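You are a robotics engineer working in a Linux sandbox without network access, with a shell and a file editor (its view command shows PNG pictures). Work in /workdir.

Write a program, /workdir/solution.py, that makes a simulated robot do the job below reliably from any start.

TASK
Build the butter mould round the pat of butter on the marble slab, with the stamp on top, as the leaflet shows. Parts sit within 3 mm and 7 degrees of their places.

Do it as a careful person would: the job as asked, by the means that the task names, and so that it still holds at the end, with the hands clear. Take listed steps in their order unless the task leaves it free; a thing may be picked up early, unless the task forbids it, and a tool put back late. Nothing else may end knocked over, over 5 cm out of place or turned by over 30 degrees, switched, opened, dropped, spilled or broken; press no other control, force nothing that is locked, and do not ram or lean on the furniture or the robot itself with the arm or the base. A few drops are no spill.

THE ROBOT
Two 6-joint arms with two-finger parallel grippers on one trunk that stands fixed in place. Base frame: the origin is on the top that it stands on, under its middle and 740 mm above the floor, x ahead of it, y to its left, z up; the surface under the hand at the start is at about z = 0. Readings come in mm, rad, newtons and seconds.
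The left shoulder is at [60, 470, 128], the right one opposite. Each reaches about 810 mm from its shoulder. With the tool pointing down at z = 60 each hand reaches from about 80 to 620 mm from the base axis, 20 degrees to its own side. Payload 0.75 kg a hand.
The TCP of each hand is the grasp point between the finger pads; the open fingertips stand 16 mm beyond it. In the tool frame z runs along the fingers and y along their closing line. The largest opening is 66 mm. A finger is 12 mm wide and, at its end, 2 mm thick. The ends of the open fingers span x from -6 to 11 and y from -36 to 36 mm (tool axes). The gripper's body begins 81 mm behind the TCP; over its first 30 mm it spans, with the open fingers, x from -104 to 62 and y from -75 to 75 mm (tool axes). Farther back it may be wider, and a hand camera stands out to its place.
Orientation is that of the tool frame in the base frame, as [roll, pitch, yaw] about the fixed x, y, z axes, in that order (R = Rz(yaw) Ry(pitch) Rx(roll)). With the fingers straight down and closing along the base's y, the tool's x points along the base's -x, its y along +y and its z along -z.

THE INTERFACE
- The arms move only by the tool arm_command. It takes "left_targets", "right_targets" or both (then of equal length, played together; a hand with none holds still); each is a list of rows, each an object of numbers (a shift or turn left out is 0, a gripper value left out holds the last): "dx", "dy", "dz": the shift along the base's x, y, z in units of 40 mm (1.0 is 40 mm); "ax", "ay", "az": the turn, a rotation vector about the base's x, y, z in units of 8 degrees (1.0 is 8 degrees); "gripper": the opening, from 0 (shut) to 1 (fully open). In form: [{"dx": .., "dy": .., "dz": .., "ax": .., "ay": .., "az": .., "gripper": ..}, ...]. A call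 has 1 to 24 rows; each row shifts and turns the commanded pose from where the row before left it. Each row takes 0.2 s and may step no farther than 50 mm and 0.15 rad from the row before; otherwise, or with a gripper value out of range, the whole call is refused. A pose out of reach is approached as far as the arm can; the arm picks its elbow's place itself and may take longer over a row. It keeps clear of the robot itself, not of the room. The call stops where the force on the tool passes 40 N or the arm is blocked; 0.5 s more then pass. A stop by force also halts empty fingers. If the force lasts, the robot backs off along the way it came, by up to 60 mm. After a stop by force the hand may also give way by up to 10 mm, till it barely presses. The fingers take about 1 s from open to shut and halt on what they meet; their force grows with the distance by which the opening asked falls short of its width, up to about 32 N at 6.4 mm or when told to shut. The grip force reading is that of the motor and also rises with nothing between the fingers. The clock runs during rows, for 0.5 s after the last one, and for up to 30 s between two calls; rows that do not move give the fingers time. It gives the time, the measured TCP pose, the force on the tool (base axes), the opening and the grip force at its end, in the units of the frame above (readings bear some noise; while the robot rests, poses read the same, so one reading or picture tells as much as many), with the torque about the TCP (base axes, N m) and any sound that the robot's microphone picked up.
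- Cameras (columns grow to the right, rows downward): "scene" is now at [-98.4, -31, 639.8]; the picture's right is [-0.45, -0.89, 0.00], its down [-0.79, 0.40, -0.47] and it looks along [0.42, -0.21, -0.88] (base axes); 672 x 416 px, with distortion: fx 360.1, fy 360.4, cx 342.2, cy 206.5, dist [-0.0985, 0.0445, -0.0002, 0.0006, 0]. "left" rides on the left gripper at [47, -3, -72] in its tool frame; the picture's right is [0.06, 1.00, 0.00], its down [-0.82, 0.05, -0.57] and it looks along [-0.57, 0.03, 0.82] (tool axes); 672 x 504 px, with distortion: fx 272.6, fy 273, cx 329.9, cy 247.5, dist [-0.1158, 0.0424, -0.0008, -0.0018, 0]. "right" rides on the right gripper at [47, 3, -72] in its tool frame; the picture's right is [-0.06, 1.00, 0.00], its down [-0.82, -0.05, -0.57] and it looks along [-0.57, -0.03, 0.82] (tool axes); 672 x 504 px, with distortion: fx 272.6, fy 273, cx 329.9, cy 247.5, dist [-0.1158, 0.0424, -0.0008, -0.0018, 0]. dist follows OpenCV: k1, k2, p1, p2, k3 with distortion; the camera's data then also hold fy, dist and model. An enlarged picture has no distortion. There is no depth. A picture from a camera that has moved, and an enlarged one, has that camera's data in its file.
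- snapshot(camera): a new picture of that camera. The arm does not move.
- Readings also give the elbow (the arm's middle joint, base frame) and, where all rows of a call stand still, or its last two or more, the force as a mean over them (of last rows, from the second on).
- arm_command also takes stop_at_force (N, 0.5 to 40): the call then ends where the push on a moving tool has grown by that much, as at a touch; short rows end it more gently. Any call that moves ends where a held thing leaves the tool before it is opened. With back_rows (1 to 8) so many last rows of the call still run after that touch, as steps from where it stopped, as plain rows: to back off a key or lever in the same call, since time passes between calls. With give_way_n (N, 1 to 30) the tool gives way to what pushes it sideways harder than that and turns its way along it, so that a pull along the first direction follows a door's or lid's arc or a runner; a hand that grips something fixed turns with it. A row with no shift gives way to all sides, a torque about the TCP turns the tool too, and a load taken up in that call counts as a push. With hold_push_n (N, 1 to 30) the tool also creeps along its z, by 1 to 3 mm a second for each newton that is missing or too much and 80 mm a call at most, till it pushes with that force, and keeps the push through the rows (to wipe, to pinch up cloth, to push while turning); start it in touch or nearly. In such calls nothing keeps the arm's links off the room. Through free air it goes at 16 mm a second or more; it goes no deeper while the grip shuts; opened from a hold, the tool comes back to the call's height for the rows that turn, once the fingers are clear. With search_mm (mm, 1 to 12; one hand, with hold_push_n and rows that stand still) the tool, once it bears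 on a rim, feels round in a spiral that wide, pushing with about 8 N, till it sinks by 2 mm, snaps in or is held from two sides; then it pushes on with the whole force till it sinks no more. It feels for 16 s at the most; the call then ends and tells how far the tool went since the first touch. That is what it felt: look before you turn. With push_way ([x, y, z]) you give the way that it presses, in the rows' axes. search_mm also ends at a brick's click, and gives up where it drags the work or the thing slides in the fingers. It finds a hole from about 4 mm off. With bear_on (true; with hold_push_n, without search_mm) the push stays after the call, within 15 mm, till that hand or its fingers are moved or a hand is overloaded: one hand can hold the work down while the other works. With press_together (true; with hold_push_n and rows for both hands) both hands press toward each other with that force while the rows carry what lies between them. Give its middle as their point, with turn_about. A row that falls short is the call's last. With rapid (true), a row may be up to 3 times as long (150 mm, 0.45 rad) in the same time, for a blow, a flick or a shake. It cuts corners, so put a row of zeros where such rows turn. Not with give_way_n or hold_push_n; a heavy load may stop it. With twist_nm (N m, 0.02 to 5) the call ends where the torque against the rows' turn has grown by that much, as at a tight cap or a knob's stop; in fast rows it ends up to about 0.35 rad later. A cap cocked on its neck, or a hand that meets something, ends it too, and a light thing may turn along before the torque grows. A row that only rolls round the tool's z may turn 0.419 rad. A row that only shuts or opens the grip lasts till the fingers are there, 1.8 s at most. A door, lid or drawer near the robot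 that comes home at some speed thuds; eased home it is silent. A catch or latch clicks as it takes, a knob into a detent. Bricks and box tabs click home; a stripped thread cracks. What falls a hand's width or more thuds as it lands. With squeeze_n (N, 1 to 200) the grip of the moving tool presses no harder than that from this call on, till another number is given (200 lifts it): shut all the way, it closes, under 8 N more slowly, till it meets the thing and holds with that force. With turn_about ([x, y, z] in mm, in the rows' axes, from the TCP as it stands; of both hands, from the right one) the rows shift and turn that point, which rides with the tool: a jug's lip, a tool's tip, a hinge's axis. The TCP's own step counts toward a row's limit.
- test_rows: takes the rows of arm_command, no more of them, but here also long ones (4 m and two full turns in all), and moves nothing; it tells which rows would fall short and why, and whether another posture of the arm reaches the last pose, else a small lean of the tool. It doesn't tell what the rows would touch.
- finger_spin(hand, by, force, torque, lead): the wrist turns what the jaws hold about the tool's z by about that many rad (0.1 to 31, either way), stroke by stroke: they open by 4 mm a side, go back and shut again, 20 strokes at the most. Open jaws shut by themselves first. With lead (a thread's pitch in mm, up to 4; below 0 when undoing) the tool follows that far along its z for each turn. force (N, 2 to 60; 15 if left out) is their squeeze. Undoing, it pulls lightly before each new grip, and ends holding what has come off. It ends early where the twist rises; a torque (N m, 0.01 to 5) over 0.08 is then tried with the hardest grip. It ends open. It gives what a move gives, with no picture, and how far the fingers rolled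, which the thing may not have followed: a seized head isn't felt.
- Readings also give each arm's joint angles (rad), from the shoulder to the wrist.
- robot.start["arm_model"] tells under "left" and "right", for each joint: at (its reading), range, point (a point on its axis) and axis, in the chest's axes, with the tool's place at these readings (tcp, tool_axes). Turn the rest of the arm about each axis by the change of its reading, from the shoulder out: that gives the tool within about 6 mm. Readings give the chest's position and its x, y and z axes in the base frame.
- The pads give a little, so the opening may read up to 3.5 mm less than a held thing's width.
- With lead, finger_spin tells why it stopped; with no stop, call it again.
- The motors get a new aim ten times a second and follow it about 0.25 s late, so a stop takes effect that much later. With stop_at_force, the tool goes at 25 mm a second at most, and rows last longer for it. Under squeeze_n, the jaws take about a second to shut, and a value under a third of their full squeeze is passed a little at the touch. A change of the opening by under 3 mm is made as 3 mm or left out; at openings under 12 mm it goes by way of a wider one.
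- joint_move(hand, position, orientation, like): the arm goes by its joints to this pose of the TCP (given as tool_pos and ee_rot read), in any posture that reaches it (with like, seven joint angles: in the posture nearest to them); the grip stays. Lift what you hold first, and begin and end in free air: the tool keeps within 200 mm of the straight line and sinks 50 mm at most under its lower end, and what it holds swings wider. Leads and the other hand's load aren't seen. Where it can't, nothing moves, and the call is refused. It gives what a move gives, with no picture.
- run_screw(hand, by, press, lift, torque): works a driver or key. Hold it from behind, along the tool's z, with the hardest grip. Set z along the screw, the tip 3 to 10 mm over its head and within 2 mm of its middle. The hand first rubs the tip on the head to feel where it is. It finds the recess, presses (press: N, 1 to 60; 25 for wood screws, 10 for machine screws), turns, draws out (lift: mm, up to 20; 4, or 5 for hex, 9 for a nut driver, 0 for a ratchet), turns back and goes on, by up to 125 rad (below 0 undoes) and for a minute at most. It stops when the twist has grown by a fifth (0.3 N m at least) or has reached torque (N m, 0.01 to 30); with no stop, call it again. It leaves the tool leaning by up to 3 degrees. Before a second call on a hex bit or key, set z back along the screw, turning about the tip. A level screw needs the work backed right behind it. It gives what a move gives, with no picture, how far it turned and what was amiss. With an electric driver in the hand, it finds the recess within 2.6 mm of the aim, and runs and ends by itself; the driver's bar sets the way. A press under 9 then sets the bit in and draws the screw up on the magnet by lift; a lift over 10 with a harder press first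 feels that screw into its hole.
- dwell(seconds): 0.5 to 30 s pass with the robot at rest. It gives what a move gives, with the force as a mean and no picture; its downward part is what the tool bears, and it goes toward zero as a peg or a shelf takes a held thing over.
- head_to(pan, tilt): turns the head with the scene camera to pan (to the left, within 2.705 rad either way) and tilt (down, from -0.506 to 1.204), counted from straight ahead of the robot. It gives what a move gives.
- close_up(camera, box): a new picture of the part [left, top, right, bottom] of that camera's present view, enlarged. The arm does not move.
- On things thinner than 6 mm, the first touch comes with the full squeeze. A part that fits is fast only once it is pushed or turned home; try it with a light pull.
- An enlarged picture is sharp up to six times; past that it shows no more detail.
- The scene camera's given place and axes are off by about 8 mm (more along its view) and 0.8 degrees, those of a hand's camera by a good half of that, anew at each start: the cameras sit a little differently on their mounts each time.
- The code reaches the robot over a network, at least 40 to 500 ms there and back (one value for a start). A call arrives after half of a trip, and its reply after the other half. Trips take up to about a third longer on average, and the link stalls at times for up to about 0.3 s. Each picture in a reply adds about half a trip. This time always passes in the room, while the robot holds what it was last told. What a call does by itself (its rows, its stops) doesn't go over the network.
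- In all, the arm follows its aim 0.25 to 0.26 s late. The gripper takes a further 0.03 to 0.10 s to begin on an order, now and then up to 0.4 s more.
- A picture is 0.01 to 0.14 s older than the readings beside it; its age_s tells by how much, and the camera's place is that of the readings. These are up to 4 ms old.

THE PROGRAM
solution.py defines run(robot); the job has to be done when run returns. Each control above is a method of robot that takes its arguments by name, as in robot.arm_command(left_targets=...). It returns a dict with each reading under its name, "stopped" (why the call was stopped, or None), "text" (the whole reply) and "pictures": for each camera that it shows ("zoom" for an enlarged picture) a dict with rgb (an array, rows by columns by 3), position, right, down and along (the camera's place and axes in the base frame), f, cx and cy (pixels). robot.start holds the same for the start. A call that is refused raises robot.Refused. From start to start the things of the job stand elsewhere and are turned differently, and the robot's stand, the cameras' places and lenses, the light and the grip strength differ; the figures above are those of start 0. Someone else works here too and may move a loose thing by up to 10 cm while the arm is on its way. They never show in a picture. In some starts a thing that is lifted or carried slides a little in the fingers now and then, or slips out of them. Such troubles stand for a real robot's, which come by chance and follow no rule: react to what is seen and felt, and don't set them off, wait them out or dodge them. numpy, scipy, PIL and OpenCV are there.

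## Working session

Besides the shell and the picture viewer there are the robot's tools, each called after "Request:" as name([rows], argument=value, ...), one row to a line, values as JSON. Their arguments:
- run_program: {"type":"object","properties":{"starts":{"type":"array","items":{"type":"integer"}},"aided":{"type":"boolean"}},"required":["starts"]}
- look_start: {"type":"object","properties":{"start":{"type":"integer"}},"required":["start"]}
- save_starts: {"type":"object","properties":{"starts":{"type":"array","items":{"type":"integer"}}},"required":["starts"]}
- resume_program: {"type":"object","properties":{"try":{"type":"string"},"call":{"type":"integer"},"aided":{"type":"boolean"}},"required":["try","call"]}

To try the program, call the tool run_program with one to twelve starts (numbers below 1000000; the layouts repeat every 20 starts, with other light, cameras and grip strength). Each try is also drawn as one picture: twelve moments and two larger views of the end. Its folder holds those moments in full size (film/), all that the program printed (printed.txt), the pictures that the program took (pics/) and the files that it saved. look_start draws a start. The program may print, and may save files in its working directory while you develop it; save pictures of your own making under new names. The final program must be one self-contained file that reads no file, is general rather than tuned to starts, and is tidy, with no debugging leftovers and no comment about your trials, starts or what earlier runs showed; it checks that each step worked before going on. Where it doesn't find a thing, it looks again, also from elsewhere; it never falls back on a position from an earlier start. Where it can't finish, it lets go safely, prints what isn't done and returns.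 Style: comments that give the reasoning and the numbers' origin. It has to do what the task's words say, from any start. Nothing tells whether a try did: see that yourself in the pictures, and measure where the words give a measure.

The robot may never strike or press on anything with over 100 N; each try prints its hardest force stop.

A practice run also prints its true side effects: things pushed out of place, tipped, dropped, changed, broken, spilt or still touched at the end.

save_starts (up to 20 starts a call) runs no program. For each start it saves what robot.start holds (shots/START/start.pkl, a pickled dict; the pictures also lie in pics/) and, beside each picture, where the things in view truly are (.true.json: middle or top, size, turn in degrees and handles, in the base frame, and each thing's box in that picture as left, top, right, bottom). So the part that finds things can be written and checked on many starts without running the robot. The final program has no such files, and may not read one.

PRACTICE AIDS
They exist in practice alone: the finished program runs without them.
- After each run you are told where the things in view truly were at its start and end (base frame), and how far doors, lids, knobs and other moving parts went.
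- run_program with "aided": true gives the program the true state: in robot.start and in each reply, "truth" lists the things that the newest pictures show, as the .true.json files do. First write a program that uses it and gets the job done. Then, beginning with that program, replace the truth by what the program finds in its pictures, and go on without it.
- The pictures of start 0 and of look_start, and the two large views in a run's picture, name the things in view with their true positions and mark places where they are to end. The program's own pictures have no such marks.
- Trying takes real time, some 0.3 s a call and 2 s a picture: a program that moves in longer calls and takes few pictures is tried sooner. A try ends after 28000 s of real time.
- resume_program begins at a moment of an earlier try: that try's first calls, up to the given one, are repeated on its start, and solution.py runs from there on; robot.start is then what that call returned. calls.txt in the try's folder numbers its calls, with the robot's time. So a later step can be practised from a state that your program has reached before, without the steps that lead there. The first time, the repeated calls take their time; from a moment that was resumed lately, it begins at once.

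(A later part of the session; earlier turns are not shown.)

```bash
cd /workdir; cat dev/i_job.py
```

```text
from h_plan import *
# ======================================================================
# The job
# ======================================================================

def askew(shift, degrees=(0, 0, 0), pivot=(0, 0, 0)):
    """A pose near a thing's place: turned about one of its points, then shifted."""
    return pose(np.add(shift, pivot), np.multiply(degrees, DEG)) @ pose(np.negative(pivot))


def within_reach(arm, T):
    """T, drawn toward the shoulder as far as is needed."""
    inward = unit(arm.joints.shoulder[:2] - T[:2, 3])
    poses = [flat(*pull * inward) @ T for pull in range(0, 200, 5)]
    return next((P for P in poses if arm.angles(P)[2] > LOWEST[2]), poses[-1])


Stage = namedtuple("Stage", "past_x past_y depth roll pitch axis need", defaults=(None, None))


class Entry:
    """A way into an opening that is tighter than the arm can aim.

    The part is tilted so that one corner leads.  That corner goes below the rim short of the walls, and
    is then drawn up to them, which lines up all the rest.  All is in the frame of the part's place;
    'play' is the way from there to these walls.  Each stage aims the corner so far past the walls and
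    below the rim, at a roll and pitch (degrees).  The first stage hovers and the second dips.  Where the
    walls are felt for, a stage has worked if it gets to the one along 'axis', and deeper than 'need'.
    """

    def __init__(self, rim, corner, play, *stages):
        self.rim, self.corner, self.play, self.stages = rim, corner, np.array(play), [Stage(*s) for s in stages]
        self.toward = np.sign(self.play)

    def at(self, stage):
        shift = self.play + self.toward * stage[:2]
        return askew((*shift, self.rim - stage.depth), (stage.roll, stage.pitch, 0), self.corner)

    def hover(self, **changes):
        return self.at(self.stages[0]._replace(**changes))

    def progress(self, T):
        """For a part at T: how far it is past the walls at the level of the rim, and how deep its corner is."""
        corner = apply(T, self.corner)
        depth = self.rim - corner[2]
        return (corner[:2] + max(depth, 0) * T[:2, 2] - self.corner[:2] - self.play) * self.toward, depth


# A groove leaves a side 1 mm each way along it and 0.3 mm across.  The side leans away from the pat, and
# at 11 degrees both of its lower edges are in from a depth of 2.1 mm on.  They are rounded, so a hard
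# push against the wall would only ride them up the rim.
GROOVE_ENTRIES = {end: Entry(10, (64 * end, -5.5, 0), (end, -0.3),
                             (-6, -1.5, -5, 11, 6 * end), (-6, -1.3, 4, 11, 6 * end), (-6, -0.3, 5, 11, 6 * end, 1, 2.9),
                             (1.5, 0, 6.5, 0, 6 * end, 0, 3), (1, 0, 8.5, 0, 1.2 * end, 0, 1.8)) for end in (-1, 1)}
# An end's other corner passes the rim at a depth of 9.8 mm, on a straight way down.  It then has 2.5 mm to
# spare, and the side at the leading corner can lean away by as much again.
NOTCH_ENTRY = Entry(52, (0, 28.2, 0), (0, 0.8), (0, -2.2, -5, -10, 0), (0, -2.2, 4.5, -10, 0), (0, 0, 4.5, -10, 0),
                    (0, 0, 15, -10, 0), (0, -0.8, 28, 0, 0), (0, -0.8, 44, 0, 0))
# The stamp passes the tops of the ends first, and those of the sides 14 mm lower.
STAMP_ENTRIES = (Entry(30, (40, 0, 0), (1, 0), (-3, 0, -5, 0, 5), (-3, 0, 3, 0, 5), (0, 0, 3, 0, 5), (-0.3, 0, 8, 0, 1)),
                 Entry(16, (0, 24, 0), (0, 1), (0, -2, -4, -6, 0), (0, -2, 2.5, -6, 0), (0, 0, 2.5, -6, 0), (0, 0, 9, -4, 0)))


# One step of the leaflet: its parts; their places in the slab's frame, each in all its ways round; the poses
# on the way in; the method that puts a part there; and how near (mm) it has to be seen to count as in place.
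Step = namedtuple("Step", "parts places passes put limit")


def both_ways(T):
    return [T, T @ FLIP]


class Job:
    MOST_PICKS = 30     # six parts, and spare tries for each

    def __init__(self, robot):
        self.world = w = World(robot)
        self.picks = 0
        # The slab's top is at 24, its grooves are 10 deep, the pat is 36 high, and the notches are 90 apart.
        # The task's 3 mm get a margin for the measurement, and more for the pat, which the boards may nudge.
        self.steps = [
            Step([w.pat], [both_ways(flat(0, 0, 24))], [flat(0, 0, 30)], self.put_pat, 2.1),
            Step(w.sides, [[turn @ flat(0, -30.5, 14)] for turn in (HERE, FLIP)],
                 [entry.hover() for entry in GROOVE_ENTRIES.values()] + [flat(0, 0, 54)], self.put_side, 2.6),
            Step(w.ends, [both_ways(flat(x, 0, 24)) for x in (-45, 45)], [NOTCH_ENTRY.hover()], self.put_end, 2.6),
            Step([w.stamp], [both_ways(flat(0, 0, 60))], [entry.hover() for entry in STAMP_ENTRIES], self.put_stamp, 2.6)]

    # ---------------------------------------------------------------- moving
    def travel(self, arm, T):
        arm.swing(route(self.world, arm, within_reach(arm, T), arm.width))

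    def park(self, arm, x=290, y=400):
        """Take a hand out to its own side, where it hides nothing from the head."""
        T = flat(x, y * arm.side, 230, -0.3 * arm.side) @ DOWN
        if np.linalg.norm(arm.hand.T[:3, 3] - T[:3, 3]) > 40:
            self.travel(arm, T)

    def steer(self, arm, body, aim, focus, close):
        """Move and look until the body (the hand, or something that rides on it) is within 'close' of aim().

        Each move scatters by a millimetre or two.  The readings are right over such short ways, so they
        serve for the corrections between the pictures.
        """
        for _ in range(3):
            for _ in range(4):
                arm.move(aim() @ inv(body.place) @ arm.hand.T)
                DEBUG.say("    move", offset(aim(), body.place) / IN_DEGREES, arm.upthrust)
                if arm.upthrust > 6:
                    raise Setback(f"the {body.name} has come down on something")
                if within(body.place, aim(), close):
                    break
            self.world.look(arm, focus)
            DEBUG.say("steer", offset(aim(), body.place) / IN_DEGREES)
            if within(body.place, aim(), 1.25 * np.array(close)):
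                return
        if not within(body.place, aim(), 3 * np.array(close)):
            raise Setback(f"the {body.name} does not get to where it should")

    def approach(self, plan):
        T = plan.thing.T @ plan.grip
        self.travel(plan.arm, backed(T, height_over(plan.thing, T) + 55))
        plan.arm.grip(plan.hold.opening)
        self.world.look(plan.arm, [plan.thing])

    def take_hold(self, plan):
        """From above the thing: come down round it, and grip it."""
        arm, thing, hold = plan.arm, plan.thing, plan.hold
        self.picks += 1
        over = height_over(thing, thing.T @ plan.grip)
        # Fingers that barely span the thing stop once more, just above it.
        stops = [(over + 17, (4, 3, 6, 2, 3, 2))] + [(over + 4, (3, 0.9, 2, 1, 2, 1))] * int(hold.opening < hold.width + 14)
        for height, close in stops + [(0, (2.5, 1.3, 1.6, 1, 2, 1))]:
            self.steer(arm, arm.hand, lambda: backed(thing.T @ plan.grip, height), [thing], close)
        arm.ease()
        arm.grip(0, squeeze_n=hold.squeeze)
        DEBUG.say("gripped", arm.width, DEBUG.robot.last[arm.name + "_grip_force"])
        if not hold.width - 4.5 < arm.width < hold.width + 2:
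            arm.grip(hold.opening)
            raise Setback(f"the fingers did not close on the {thing.name}")
        if not thing.held:
            thing.haunts = [thing.T]
        # The fingers have drawn it to their middle.
        aside = offset(arm.hand.T, thing.T @ plan.grip)[1]
        thing.T = flat(*-aside * arm.hand.T[:3, 1]) @ thing.T
        arm.load, arm.hold, arm.troubles = thing, hold, 0
        # An end shows too little of itself to tell a swivel from a slide, and it swivels only when it is pushed.
        thing.put(arm.hand, FIRM if thing.shape is END else HELD)

    def pick(self, plan):
        world, arm, thing = self.world, plan.arm, plan.thing
        self.take_hold(plan)
        for rider in world.group(thing)[1:]:
            rider.put(None, ON_TABLE)
        lifts = (dz for dz in np.arange(ABOVE, 90, 5)
                 if clearance([Body("load", thing.shape, raised(thing.T, dz))], world.besides(thing)) > 8)
        arm.move(raised(arm.hand.T, next(lifts, 90)))
        world.look(arm, [thing])
        DEBUG.say("in hand", offset(plan.grip, inv(thing.T) @ arm.hand.T) / IN_DEGREES)

    def hand_over(self, giver, plan):
        """One hand holds the thing out at the plan's goal, and the other takes it from there."""
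        self.park(plan.arm)
        self.bring(giver, plan.goal, [plan.thing])
        self.approach(plan)
        self.take_hold(plan)
        giver.load = None
        giver.ease()
        giver.grip(giver.hold.opening)
        giver.move(giver.hand.T @ flat(0, 0, -height_over(plan.thing, giver.hand.T) - 40))
        self.park(giver)
        self.world.look(plan.arm, [plan.thing])
        DEBUG.say("in hand", offset(plan.grip, inv(plan.thing.T) @ plan.arm.hand.T) / IN_DEGREES)

    def let_go(self, arm, base, rest):
        """Open the fingers a little, and leave straight upward.  'rest' is where the load will settle, if known."""
        thing, arm.load = arm.load, None
        if rest is None:
            thing.put(base, LOOSE)
        elif base is None:
            thing.put(None, ON_TABLE)
        else:
            thing.put(base, SEATED, inv(base.T) @ rest)
        thing.T = thing.T if rest is None else rest
        arm.grip(min(arm.width + 14, FULL_OPENING))
        arm.move(within_reach(arm, backed(arm.hand.T, height_over(thing, arm.hand.T) + 28)))
        self.world.look(arm, [thing])

    def bring(self, arm, T, focus):
        self.travel(arm, T @ inv(arm.load.T) @ arm.hand.T)
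        self.world.look(arm, focus)

    def push(self, arm, T, speed=12):
        """Aim the load at T, whatever it meets on the way: the soft joints give, at 1 to 3 N a mm."""
        arm.move(T @ inv(arm.load.T) @ arm.hand.T, speed, touching=True)

    def set_down(self, arm, place, base, close):
        """Stand the load gently on a level top, within 'close' of place()."""
        thing, focus = arm.load, [arm.load] + [base] * (base is not None)
        # Its foot is a level frame under its middle, whichever way up it is to stand.
        under = flat(*apply(place(), thing.shape.middle)[:2], apply(place(), thing.shape.corners)[:, 2].min())
        foot = Body(thing.name, parent=thing, mount=inv(place()) @ under)

        def spot(height=0):
            return raised(place(), height) @ foot.mount

        self.bring(arm, raised(place(), 45), focus)
        self.steer(arm, foot, lambda: spot(14), focus, (3, 3, 4, 1.5, 1.5, 2))
        for leniency in (1, 1, 1.2, 1.5, 2):
            self.steer(arm, foot, lambda: spot(4), focus, (close, close, 2, 1, 1, close))
            self.push(arm, raised(place(), 0.3))
            if offset(spot(), foot.place)[2] > 1.8:
                self.push(arm, raised(place(), -1.2))
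            self.world.look(arm, focus)
            DEBUG.say("down", offset(spot(), foot.place) / IN_DEGREES, DEBUG.force(arm))
            if within(foot.place, spot(), leniency * np.array((close, close, 2.2, 2, 2, 2 * close))):
                break
            arm.move(raised(arm.hand.T, 4))
        else:
            raise Setback(f"the {thing.name} does not come to stand")
        x, y, _, _, _, yaw = offset(spot(), foot.place)
        self.let_go(arm, base, spot() @ flat(x, y, 0, yaw) @ inv(foot.mount))

    def put_aside(self, arm):
        """Put the load down on a free spot by feel alone; where it then lies has to be found out."""
        world, thing = self.world, arm.load
        plan = self.relay(thing)
        lowest = apply(thing.T, thing.shape.corners)[:, 2].min()
        as_it_hangs = flat(*free_spots(world, thing)[0][:2, 3] - thing.middle[:2], -lowest) @ arm.hand.T
        T = within_reach(arm, plan.goal @ plan.grip if plan else as_it_hangs)
        self.travel(arm, raised(T, 60))
        with contextlib.suppress(Setback):      # the touch ends the move
            arm.move(raised(T, -5), 20, stop_at_force=6)
        self.count_as_lost(arm)
        arm.grip(min(arm.hold.width + 20, FULL_OPENING))
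        arm.move(within_reach(arm, raised(arm.hand.T, 90)))

    def count_as_lost(self, arm):
        self.world.lost.add(arm.load)
        arm.load.put(None, LOOSE)
        arm.load = None

    def feel_in(self, arm, place, entry):
        """Go through an entry's stages.  Where friction holds the corner back, the aim moves on.

        The wall counts as reached from 1.9 mm short of it to 1 mm past it, for the play and the measurement.
        """
        thing, extra = arm.load, np.zeros(3)
        foot = thing.shape.corners[thing.shape.corners[:, 2] == 0]
        self.push(arm, place() @ entry.at(entry.stages[1]))
        for stage in entry.stages[2:]:
            for _ in range(4):
                self.push(arm, place() @ flat(*extra) @ entry.at(stage), 8)
                self.world.look(arm, [thing, self.world.slab])
                T = inv(place()) @ thing.T
                pasts, depth = entry.progress(T)
                past, last = pasts[stage.axis], stage is entry.stages[-1]
                if past > 1.2 and depth < 0.5:
                    DEBUG.say("entry on rim", pasts, depth)
                    return False        # it stands on the rim, beyond the opening
                depth = entry.rim - apply(T, foot)[:, 2].max() if last else depth
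                DEBUG.say("entry", entry.stages.index(stage), offset(place(), thing.T) / IN_DEGREES, "past", pasts, "depth", round(depth, 1), extra)
                if depth > stage.need and (last or -1.9 < past < 1.0):
                    break
                extra[stage.axis] += np.clip(1.3 * (-0.5 - past), -2.5, 2.5) * entry.toward[stage.axis]
                extra[2] -= 1.0 * (depth <= stage.need)
            else:
                return False
            extra *= (0.5, 0.5, 0)
        return True

    def thread_in(self, arm, place, entry):
        """Go through an entry's stages by sight, where the walls give way to the least touch.

        Little of the load shows against the boards, so it is taken to stay as it sits in the fingers.
        """
        arm.load.put(arm.hand, FIRM, arm.load.seat if arm.load.rest is None else arm.load.rest)
        for stage in entry.stages:
            DEBUG.say("stage", stage[:5])
            self.steer(arm, arm.load, lambda: place() @ entry.at(stage), [arm.load, self.world.slab], (1.3, 1.1, 2, 1.2, 1.2, 0.8))

    def seat(self, arm, place):
        """Push a board down the last millimetres, farther each time that the joints lag, and let go once it is home."""
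        thing, aim = arm.load, -1.5
        for _ in range(4):
            self.push(arm, raised(place(), aim), 20)
            self.world.look(arm, [thing, self.world.slab])
            DEBUG.say("seat", aim, offset(place(), thing.T) / IN_DEGREES, DEBUG.force(arm), arm.width)
            height = offset(place(), thing.T)[2]
            # Stopped just short, it has more likely slid in the fingers than jammed: a look without them will tell.
            if height < 1.5 or (height < 7 and arm.upthrust > 11):
                arm.ease()
                return self.let_go(arm, self.world.slab, place() if height < 2.5 else None)
            if arm.upthrust > 14:
                break
            aim -= np.clip(height, 2.5, 4)
        raise Setback(f"the {thing.name} does not go all the way down")

    # ---------------------------------------------------------------- the steps
    def put_pat(self, arm, place):
        self.set_down(arm, lambda: self.world.slab.T @ place, self.world.slab, 1.1)

    def put_side(self, arm, place):
        world, side, focus = self.world, arm.load, [arm.load, self.world.slab]
        # Both sides go toward the same end of their grooves, the one that the pat is nearer to.
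        first = next((b for b in world.sides if b.on is world.slab), world.pat)
        end = np.copysign(1, offset(world.slab.T @ place, first.T)[0])
        entry = GROOVE_ENTRIES[end]
        self.bring(arm, world.slab.T @ place @ flat(0, -8, 70), focus)
        # It comes down beside the pat, which stands 36 mm high, well to the outside.
        self.steer(arm, side, lambda: world.slab.T @ place @ entry.hover(past_y=4, depth=-9), focus, (3, 2.5, 4, 2, 2, 1))
        for _ in range(5):
            self.steer(arm, side, lambda: world.slab.T @ place @ entry.hover(), focus, (1.5, 1.1, 2, 1, 1, 0.6))
            if self.feel_in(arm, lambda: world.slab.T @ place, entry):
                return self.seat(arm, lambda: world.slab.T @ place @ flat(0.8 * end, 0))
            DEBUG.say("AGAIN")
            arm.move(raised(arm.hand.T, 9))
            world.look(arm, focus)
        raise Setback("the long side does not go into its groove")

    def notch_line(self, place):
        """An end's place, set in line with the two notches as they now stand.

        It stays over the slab's middle line: the sides may lean, but right themselves.
        """
        T = self.world.slab.T @ place
        notches = [min((apply(inv(T) @ b.T, (x, 3.5, 40)) for x in (-45, 45)), key=lambda p: abs(p[0]))
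                   for b in self.world.sides]
        a, b = sorted(notches, key=lambda p: p[1])
        return T @ flat((a + b)[0] / 2, 0, 0, -np.arctan2(*(b - a)[:2]))

    def put_end(self, arm, place):
        self.bring(arm, raised(self.notch_line(place), 85), [arm.load, self.world.slab])
        self.thread_in(arm, lambda: self.notch_line(place), NOTCH_ENTRY)
        self.seat(arm, lambda: self.notch_line(place))

    def cavity(self, place):
        """The stamp's place, set right between the two ends as they now stand."""
        T = self.world.slab.T @ place
        return T @ flat(np.mean([apply(inv(T) @ b.T, (0, 0, 62))[0] for b in self.world.ends]), 0)

    def put_stamp(self, arm, place):
        stamp, slab = arm.load, self.world.slab
        self.bring(arm, raised(self.cavity(place), 65), [stamp, slab])
        for entry in STAMP_ENTRIES:
            self.thread_in(arm, lambda: self.cavity(place), entry)
        # It is let go just short of the pat, over the slab's middle.  A side that leans outward by more than its
        # groove's play is pushed by the stamp; that tells more finely than the hidden plate how far off it is.
        aside = 0
        for _ in range(3):
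            self.steer(arm, stamp, lambda: slab.T @ place @ flat(0, aside, 3), [stamp, slab], (1.2, 1.0, 1.8, 2, 2, 1.5))
            tops = np.array([apply(inv(slab.T @ place) @ b.T, (0, 0, 55))[1] for b in self.world.sides])
            lean = np.sum(tops - np.clip(tops, -30.8, 30.8))
            DEBUG.say("lean", lean, aside)
            if abs(lean) < 0.5:
                break
            aside = np.clip(offset(slab.T @ place, stamp.T)[1] - lean - np.sign(lean), -2, 2)
        x, y, _, _, _, yaw = offset(slab.T @ place, stamp.T)
        arm.ease()
        self.let_go(arm, slab, slab.T @ place @ flat(x, y, 0, yaw))

    # ---------------------------------------------------------------- the order of work
    def sits(self, thing, ways, limit):
        """The thing's middle is within 'limit' mm of its place, and it is turned by less than 5 degrees."""
        if thing in self.world.lost or thing.held:
            return False
        middle = pose(thing.shape.middle)
        misses = [offset(self.world.slab.T @ place @ middle, thing.T @ middle) / IN_DEGREES for place in ways]
        return any(np.linalg.norm(m[:3]) < limit and np.linalg.norm(m[3:]) < 5 for m in misses)

    def to_do(self):
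        """The first unfinished step, with only its loose parts and its empty places.

        A part that later ones enclose is partly hidden, but cannot stray far, so more is allowed for it.
        """
        first, enclosed = None, False
        for step in reversed(self.steps):
            limit = 3.2 if enclosed else step.limit
            empty = [ways for ways in step.places if not any(self.sits(b, ways, limit) for b in step.parts)]
            if empty:
                loose = [b for b in step.parts if not any(self.sits(b, ways, limit) for ways in step.places)]
                first = step._replace(parts=loose, places=empty)
            enclosed = enclosed or len(empty) < len(step.places)
        return first

    def goals(self, places):
        return [self.world.slab.T @ place for ways in places for place in ways]

    def relay(self, thing, places=None):
        own = next(step for step in self.steps if thing in step.parts)
        return plan_relay(self.world, thing, self.goals(places or own.places), own.passes)

    def detour(self, thing, places=None):
        return self.relay(thing, places) or plan_handover(self.world, thing)

    def choose(self, step):
        """The next move.  What is in a hand comes first, and then what is in the way on the slab, from the top down.

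        Otherwise the step's parts are paired with its places so that their moves are easiest in all.
        """
        world, holder, best = self.world, self.world.holder, None
        later = self.steps[[s.put for s in self.steps].index(step.put) + 1:]
        in_the_way = [b for s in [step] + later for b in s.parts if world.over_slab(b)]
        first = holder.load if holder else in_the_way[-1] if in_the_way else None
        # A grip that has twice been no good is given up for a fresh one.
        if first and (first not in step.parts or world.missing or (holder and holder.troubles > 1)):
            return self.detour(first)
        if world.missing:
            raise Setback("not found: " + ", ".join(b.name for b in world.missing))
        for order in itertools.permutations(step.parts):
            pairs = [(plan_move(world, thing, self.goals([ways]), step.passes), thing, ways)
                     for thing, ways in zip(order, step.places)]
            costs = [plan.cost if plan else 20 for plan, _, _ in pairs]
            if best is None or sum(costs) < best[0]:
                best = sum(costs), pairs[order.index(first) if first else int(np.argmin(costs))]
        plan, thing, ways = best[1]
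        return plan or self.detour(thing, [ways])

    def work(self):
        """Pick and place until the leaflet's steps are done, as far as the hands' cameras show."""
        world = self.world
        while step := self.to_do():
            plan = self.choose(step)
            if plan is None:
                raise Setback(f"no arm can bring the {step.parts[0].name}")
            arm, thing, place = plan.arm, plan.thing, inv(world.slab.T) @ plan.goal
            DEBUG.say("PLAN", thing.name, arm.name, round(plan.cost, 1), plan.direct, plan.hold.width, plan.goal[:3, 3], "held" if arm.load else "")
            if arm.load is None and self.picks >= self.MOST_PICKS:
                raise Setback("too many tries")
            if arm.load is None and thing.held:
                self.hand_over(world.holder, plan)
            elif arm.load is None:
                self.park(world.other(arm))
                arm.failures.append(thing.T @ plan.grip)        # until it has worked
                self.approach(plan)
                still = self.to_do()        # the closer look may show that the part sits well after all
                if still and still.parts == step.parts:
                    self.pick(plan)
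                arm.failures.pop()
            elif plan.direct:
                thing.haunts = thing.haunts[:1] + [plan.goal]
                step.put(arm, place)
                DEBUG.say("PUT", thing.name, offset(world.slab.T @ place, thing.T) / IN_DEGREES, "pat", offset(world.slab.T, world.pat.T)[:3])
            else:
                on_slab = apply(plan.goal, thing.shape.corners)[:, 2].min() > 12
                self.set_down(arm, lambda: plan.goal, world.slab if on_slab else None, 3)
                if world.missing:
                    return

    # ---------------------------------------------------------------- taking stock
    def stand_back(self):
        """Lift the hands clear of the things, with whatever they still hold."""
        reply = self.world.robot.dwell(seconds=2.0)     # fingers that have lost their load get time to shut
        for arm in self.world.arms:
            arm.take(reply)
            arm.troubles += 1
            if arm.slipped:
                self.count_as_lost(arm)
            if arm.hand.T[2, 3] < 170:
                arm.move(within_reach(arm, backed(arm.hand.T, min(70, 180 - arm.hand.T[2, 3]))))

    def viewpoint(self, spot):
        """An empty hand, and a pose for it well above all parts, from which its camera looks down on a spot."""
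        options = []
        for arm, back in itertools.product(self.world.arms, (30, 80, 130)):
            way = unit(spot[:2] - arm.joints.shoulder[:2])
            T = within_reach(arm, flat(*spot[:2] - back * way, 190, np.arctan2(way[1], way[0])) @ DOWN)
            if arm.load is None and arm.reaches(T) and clearance(hand_at(T, FULL_OPENING), self.world.besides(None)) > 25:
                options.append((strain(arm, T) + np.linalg.norm(spot[:2] - T[:2, 3]) / 40, arm, T))
        return min(options, key=lambda option: option[0])[1:] if options else (None, None)

    def search(self, thing):
        """Look for a part, from the head and from a hand, wherever its colour shows, and where it has lately been."""
        world, last = self.world, thing.middle
        spots = sorted(stray_spots(world.overview, thing.shape, world.bodies), key=lambda s: np.linalg.norm(s - last))
        for spot in [last] + [T[:3, 3] for T in thing.haunts]:
            spots += [spot] * all(np.linalg.norm((s - spot)[:2]) > 50 for s in spots)
        for spot in spots:
            arm, T = self.viewpoint(spot)
            DEBUG.say("search", thing.name, spot, arm and arm.name)
            if arm is not None:
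                self.park(world.other(arm))
                self.travel(arm, T)
                arm.grip(FULL_OPENING)
                found = world.recognise(thing, arm, spot)
                self.park(arm)
                if found:
                    return

    def take_stock(self):
        """Find out how everything stands.  For what doesn't show, the head turns and the hands stand elsewhere."""
        world = self.world
        self.stand_back()
        if holder := world.holder:
            self.park(holder, 280, 260)
            world.inspect(holder)
            if holder.troubles > 2:
                self.put_aside(holder)
        for pan, parking in ((0, (290, 400)), (0.4, (230, 300)), (-0.4, (300, 470))):
            for arm in world.arms:
                self.park(arm, *parking)
                if not arm.located and arm.load is None:
                    arm.grip(FULL_OPENING)
                    world.locate_camera(arm)
            world.aim_head(pan)
            world.survey()
            for thing in world.missing if world.surveyed and world.slab not in world.lost else []:
                self.search(thing)
            if not world.missing and all(arm.located for arm in world.arms):
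                break
        world.surveyed = True
        if pan:
            world.aim_head(0)
        if world.slab in world.lost:
            raise Setback("the slab is not to be seen")

    def give_up(self):
        """Put down what is still held, take the hands clear, and say what is left to do."""
        with contextlib.suppress(Setback):
            self.stand_back()
        for arm in self.world.arms:
            with contextlib.suppress(Setback):
                if arm.load is not None:
                    self.put_aside(arm)
                self.park(arm)
        loose = [b.name for step in self.steps for b in step.parts if not any(self.sits(b, w, 3) for w in step.places)]
        print("Not finished.  Not in place:", ", ".join(loose) or "none seen, but the last check failed")


def run(robot):
    job, troubles = Job(robot), []
    for _ in range(20):     # rounds of looking and working; two are enough if nothing goes wrong
        try:
            job.take_stock()
            if job.to_do() is None:
                print("The mould is built.")
                return
            job.work()
        except (Setback, robot.Refused, np.linalg.LinAlgError) as trouble:
            print("Looking again:", trouble)
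            DEBUG.say("SETBACK", trouble)
            troubles.append((str(trouble), job.picks))
            if troubles.count(troubles[-1]) > 4:        # the same again and again, with nothing done between
                break
    job.give_up()
```

```bash
cd /workdir; cat dev/a_geom.py dev/b_shapes.py; cat /tmp/tst2.py
```

```text
import contextlib
import heapq
import itertools
from collections import namedtuple

import cv2
import numpy as np
from scipy.ndimage import gaussian_filter1d
from scipy.spatial import ConvexHull
from scipy.spatial.transform import Rotation

# ======================================================================
# Poses: 4 x 4 matrices, in mm and rad
# ======================================================================
DEG = np.pi / 180
IN_DEGREES = np.array([1, 1, 1, DEG, DEG, DEG])


def pose(shift=(0, 0, 0), turn=(0, 0, 0)):
    """A pose from a place and a rotation vector."""
    T = np.eye(4)
    T[:3, :3] = Rotation.from_rotvec(turn).as_matrix()
    T[:3, 3] = shift
    return T


def flat(x, y, z=0.0, yaw=0.0):
    return pose((x, y, z), (0, 0, yaw))


def inv(T):
    out = np.eye(4)
    out[:3, :3] = T[:3, :3].T
    out[:3, 3] = -T[:3, :3].T @ T[:3, 3]
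    return out


def apply(T, points):
    return np.asarray(points, float) @ T[:3, :3].T + T[:3, 3]


def turn_of(T):
    return Rotation.from_matrix(T[:3, :3]).as_rotvec()


def yaw_of(T):
    return np.arctan2(T[1, 0], T[0, 0])


def offset(A, B):
    """B as seen from A: shift and rotation vector, in A's axes."""
    D = inv(A) @ B
    return np.r_[D[:3, 3], turn_of(D)]


def within(T, aim, close):
    """T is nearer to the aim than 'close': mm along, and degrees about, the aim's axes."""
    return bool(np.all(np.abs(offset(aim, T) / IN_DEGREES) < close))


def raised(T, dz):
    return flat(0, 0, dz) @ T


def blend(A, B, s):
    """The pose a fraction s along the straight way from A to B."""
    d = offset(A, B)
    return A @ pose(d[:3] * s, d[3:] * s)


def unit(v):
    return v / np.maximum(np.linalg.norm(v, axis=-1, keepdims=True), 1e-9)


def wrap(angle):
    return (angle + np.pi) % (2 * np.pi) - np.pi
from a_geom import *
# ======================================================================
# The shapes of the things and of the hand
# ======================================================================
# Each material's tint (see tint()) less the table's, so that a camera's cast and brightness cancel.
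TABLE, MARBLE, GROOVE, WOOD, STAMP, BUTTER, BLOCK, ROBOT, DISH, PAPER = range(10)
TINTS = np.array([(0, 0, 0), (0.18, 0.115, 0.10), (0.19, 0.13, -0.22), (0.39, 0.44, -0.05), (0.48, 0.45, -0.15),
                  (0.27, 0.61, 0.06), (0.08, 0.075, -0.26), (0.15, 0.10, -0.36), (0.19, 0.15, 0.03),
                  (0.20, 0.17, 0.03)])


class Solid:
    """A convex piece of a shape: it hides what lies behind it, and the hand must keep off it."""

    def __init__(self, corners, colour):
        self.corners = np.array(corners, float)
        self.colour = colour
        hull = ConvexHull(self.corners)
        self.planes = np.unique(hull.equations.round(6), axis=0)
        # Points at most 7 mm apart along its edges, which are where two unlike faces meet.
        ridges = {tuple(sorted(np.delete(hull.simplices[f], k))) for f, row in enumerate(hull.neighbors)
                  for k, g in enumerate(row) if not np.allclose(hull.equations[f], hull.equations[g], atol=1e-6)}
        self.wire = np.vstack([np.linspace(a, b, int(np.linalg.norm(b - a) / 7) + 2)
                               for a, b in self.corners[sorted(ridges)]])


def box(xs, ys, zs, colour):
    return Solid(list(itertools.product(xs, ys, zs)), colour)


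def prism(rings, colour, sides=12):
    """A round solid about z through the given (radius, height) rings."""
    a = np.arange(sides) * 2 * np.pi / sides
    return Solid([(r * np.cos(t), r * np.sin(t), z) for r, z in rings for t in a], colour)


def edge(a, b, n1, n2, radius=0.0, marked=False):
    """A straight edge from a to b between faces with outward normals n1 and n2.

    It is rounded by radius.  A plain edge shows only as an outline; a marked one divides two
    colours and so shows from everywhere.
    """
    return np.r_[a, b, n1, n2, radius, marked]


def box_edges(xs, ys, zs, radius):
    limits, eye, out = np.array([xs, ys, zs], float), np.eye(3), []
    for k in range(3):
        i, j = (k + 1) % 3, (k + 2) % 3
        for si, sj in itertools.product((0, 1), repeat=2):
            corner = limits[i, si] * eye[i] + limits[j, sj] * eye[j]
            out.append(edge(corner + (limits[k, 0] + radius + 0.5) * eye[k],
                            corner + (limits[k, 1] - radius - 0.5) * eye[k],
                            (2 * si - 1) * eye[i], (2 * sj - 1) * eye[j], radius))
    return out


class Shape:
    def __init__(self, solids, edges=(), colour=ROBOT):
        self.solids, self.colour = solids, colour
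        self.edges = np.array(edges, float).reshape(-1, 14)
        self.corners = np.vstack([s.corners for s in solids])
        self.planes = np.vstack([s.planes for s in solids])
        self.firsts = np.cumsum([0] + [len(s.planes) for s in solids[:-1]])
        self.wire = np.unique(np.vstack([s.wire for s in solids]).round(3), axis=0)
        self.middle = (self.corners.min(0) + self.corners.max(0)) / 2
        self.radius = np.linalg.norm(self.corners - self.middle, axis=1).max()


def span(length):
    return -length / 2, length / 2


def plain_shape(size, radius, colour):
    limits = span(size[0]), span(size[1]), (0, size[2])
    return Shape([box(*limits, colour)], box_edges(*limits, radius), colour)


def slab_shape(length=180, width=130, top=24, radius=3.0, g_len=130, g_wide=11.6, g_y=30.5):
    solids = [box(span(length), span(width), (0, top), MARBLE)]
    # The lower edges fade into their shadow, and a groove's outer wall may gleam: leave those out.
    edges = [e for e in box_edges(span(length), span(width), (0, top), radius) if e[5] > 0]
    x = g_len / 2
    for y in (-g_y, g_y):
        solids.append(box((-x, x), (y - g_wide / 2, y + g_wide / 2), (top - 0.3, top + 0.02), GROOVE))
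        for s in (-1, 1):
            rim = y + s * g_wide / 2
            edges.append(edge((1 - x, rim, top), (x - 1, rim, top), (0, 0, 1), (0, -s, 0), 0, s * y < 0))
            edges.append(edge((s * x, y - 4.5, top), (s * x, y + 4.5, top), (0, 0, 1), (-s, 0, 0), 0, True))
    return Shape(solids, edges, MARBLE)


def side_shape(length=128, thick=11, top=62, radius=1.0, n_x=45, n_wide=11.6, n_deep=4):
    """The notches are in the +y face."""
    xs, ys, zs = span(length), span(thick), (0, top)
    floor, a, b = thick / 2 - n_deep, n_x - n_wide / 2, n_x + n_wide / 2
    solids = [box(xs, (ys[0], floor), zs, WOOD)]
    solids += [box(part, (floor, ys[1]), zs, WOOD) for part in ((xs[0], -b), (-a, a), (b, xs[1]))]
    return Shape(solids, box_edges(xs, ys, zs, radius), WOOD)


def side_marks():
    """What tells a long side's faces, top and foot apart: rows of a point, the way across the mark, its face.

    The oval of the brand sits above the middle, and the notches run from the top to 10 mm short of the foot.
    """
    marks = [(28.7 * np.cos(a), -5.5, 38 + 9.1 * np.sin(a), np.cos(a) / 3, 0, np.sin(a), 0, -1, 0)
             for a in np.arange(0, 360, 10) * DEG]
    for x, wall in itertools.product((-45, 45), (-1, 1)):
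        marks += [(x + 4.5 * wall, 5.5, z, 1, 0, 0, 0, 1, 0) for z in (14, 22, 30, 38, 46, 54, 56, 58, 60)]
        marks += [(x + 5.8 * wall, y, 62, 1, 0, 0, 0, 0, 1) for y in (2.6, 3.2, 3.8, 4.4)]
    return np.array(marks)


def stamp_shape(length=80, width=48, plate=12, radius=1.5, knob=13.5, neck=7.5, chin=36, top=56, crown=4.0):
    limits = span(length), span(width), (0, plate)
    solids = [box(*limits, STAMP), prism([(neck, plate), (neck, chin)], STAMP),
              prism([(knob - 1, chin), (knob, chin + 1), (knob, top - crown), (knob - crown, top)], STAMP)]
    edges = box_edges(*limits, radius)
    for angle in np.arange(0, 360, 24) * DEG:       # the knob's two rounded rims, in short straight pieces
        out, along = pose(turn=(0, 0, angle))[:3, :2].T
        for z, face, rounding in ((top, 1, crown), (chin, -1, radius)):
            middle = knob * out + (0, 0, z)
            edges.append(edge(middle - 2 * along, middle + 2 * along, out, (0, 0, face), rounding))
    return Shape(solids, edges, STAMP)


def finger_shape(side, near=8.25, far=-1.42, tip=15.6, y_in=-0.1, y_out=2.45,
                 knee_x=20.2, knee_y=23.8, root_x=-26.7, root_y=6.4):
    """One finger, from the middle of its own side of the opening; side is the sign of its y."""
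    m = np.array([1, side, 1])
    blade = [(x, y, tip) for x in (far, near) for y in (y_in, y_out)]
    blade += [(knee_x, 5.2, -40), (knee_x, knee_y, -40), (root_x, root_y, -60), (root_x, 28, -60)]
    solids = [Solid(np.array(blade) * m, ROBOT),
              box((-26, 25), (5 * side, 29 * side), (-81, -44), ROBOT)]
    edges = []
    for a, b, out in (((near, y_out, tip), (knee_x, knee_y, -40), (1, 1, 0.6)),
                      ((far, y_in, tip), (root_x, root_y, -60), (-0.2, -1, 0)),
                      ((near, y_in, tip), (far, y_in, tip), (0, -1, 0))):
        a, b = np.array(a) * m, np.array(b) * m
        edges.append(edge(a + 0.06 * (b - a), a + 0.8 * (b - a), unit(np.array(out) * m), unit(np.array(out) * m), 0, True))
    return Shape(solids, edges, ROBOT)


def palm_shape():
    return Shape([box((-28, 30), span(146), (-112, -72), ROBOT),
                  box((-38, 36), span(64), (-225, -112), ROBOT),
                  box((34, 62), span(22), (-92, -68), ROBOT),
                  box((-104, -52), span(46), (-125, -76), ROBOT),
                  box((-56, -28), span(30), (-128, -104), ROBOT)])


def post_shape():
    """The robot's own mast: a foot at the origin, and a pole that leans back to the head."""
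    pole = [(x + dx, dy, z) for x, z in ((-4, 95), (-140, 560)) for dx in span(36) for dy in span(36)]
    return Shape([prism([(47, 0), (47, 45)], ROBOT), box(span(58), span(58), (45, 105), ROBOT), Solid(pole, ROBOT)])


def leaflet_shape():
    """A card 420 x 300 mm that leans back on its prop; its face looks along -y."""
    corners = [(x, y, z) for x in span(420) for y, z in ((-96.5, 0), (96.5, 0), (44.5, 265))]
    edges = [edge((-205, -96.5, 0), (205, -96.5, 0), (0, -0.88, 0.47), (0, -1, 0), 0, True)]
    edges += [edge((s * 210, -94, 5), (s * 210, -49.5, 88), (0, -0.88, 0.47), (s, 0, 0), 0, True) for s in (-1, 1)]
    return Shape([Solid(corners, PAPER)], edges, PAPER)


SLAB, SIDE, SIDE_MARKS, STAMP_SHAPE = slab_shape(), side_shape(), side_marks(), stamp_shape()
END = plain_shape((8, 56.4, 66), 1.0, WOOD)
PAT = plain_shape((75.8, 44.9, 35.9), 4.0, BUTTER)
SIDE_BLOCK, END_BLOCK = plain_shape((90, 100, 20), 2.0, BLOCK), plain_shape((110, 50, 20), 2.0, BLOCK)
DISH_SHAPE = Shape([box(span(125), span(95), (0, 4), DISH)]
                   + [box((s * 57, s * 62.5), span(80), (0, 12), DISH) for s in (-1, 1)]
                   + [box(span(110), (s * 42, s * 47.5), (0, 12), DISH) for s in (-1, 1)])
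PALM, POST, LEAFLET = palm_shape(), post_shape(), leaflet_shape()
FINGERS = {side: finger_shape(side) for side in (-1, 1)}
import sys; sys.path.insert(0,'/tmp')
from slide import *
lo,hi=int(sys.argv[2]),int(sys.argv[3])
for d,n,w,a,L in looks(sys.argv[1]):
    if not lo<=n+2<=hi or a[0].load is None: continue
    b=a[0].load
    try: w.look(*a)
    except Setback as e: print('   ',e)
    S=inv(w.slab.T)
    tr=[t for k in (n+1,n+2) for t in L[k][2].get('truth') or []]
    sl=next((t for t in tr if 'slab' in t['name']),None)
    if sl is None: continue
    TS=inv(flat(*sl['centre'][:2],0,sl['yaw']*DEG)); 
    if abs(wrap(sl['yaw']*DEG-yaw_of(w.slab.T)))>1.5: TS=FLIP@TS
    st=truth_of(L,n,b.name,b.middle)
    R=S@b.T
    print('  ',n+2,'believed',apply(S,b.middle).round(1),'zaxis deg',(R[:2,2]/DEG).round(1),'tilt %.1f yaw %.1f'%(np.degrees(np.arccos(R[2,2])),(np.degrees(yaw_of(R))+90)%180-90),'| true',st and apply(TS,st['centre']).round(1),st and st['tilt'],st and (st['yaw']-sl['yaw']+90)%180-90,'closing',(S@a[0].hand.T)[:3,1].round(2))
```

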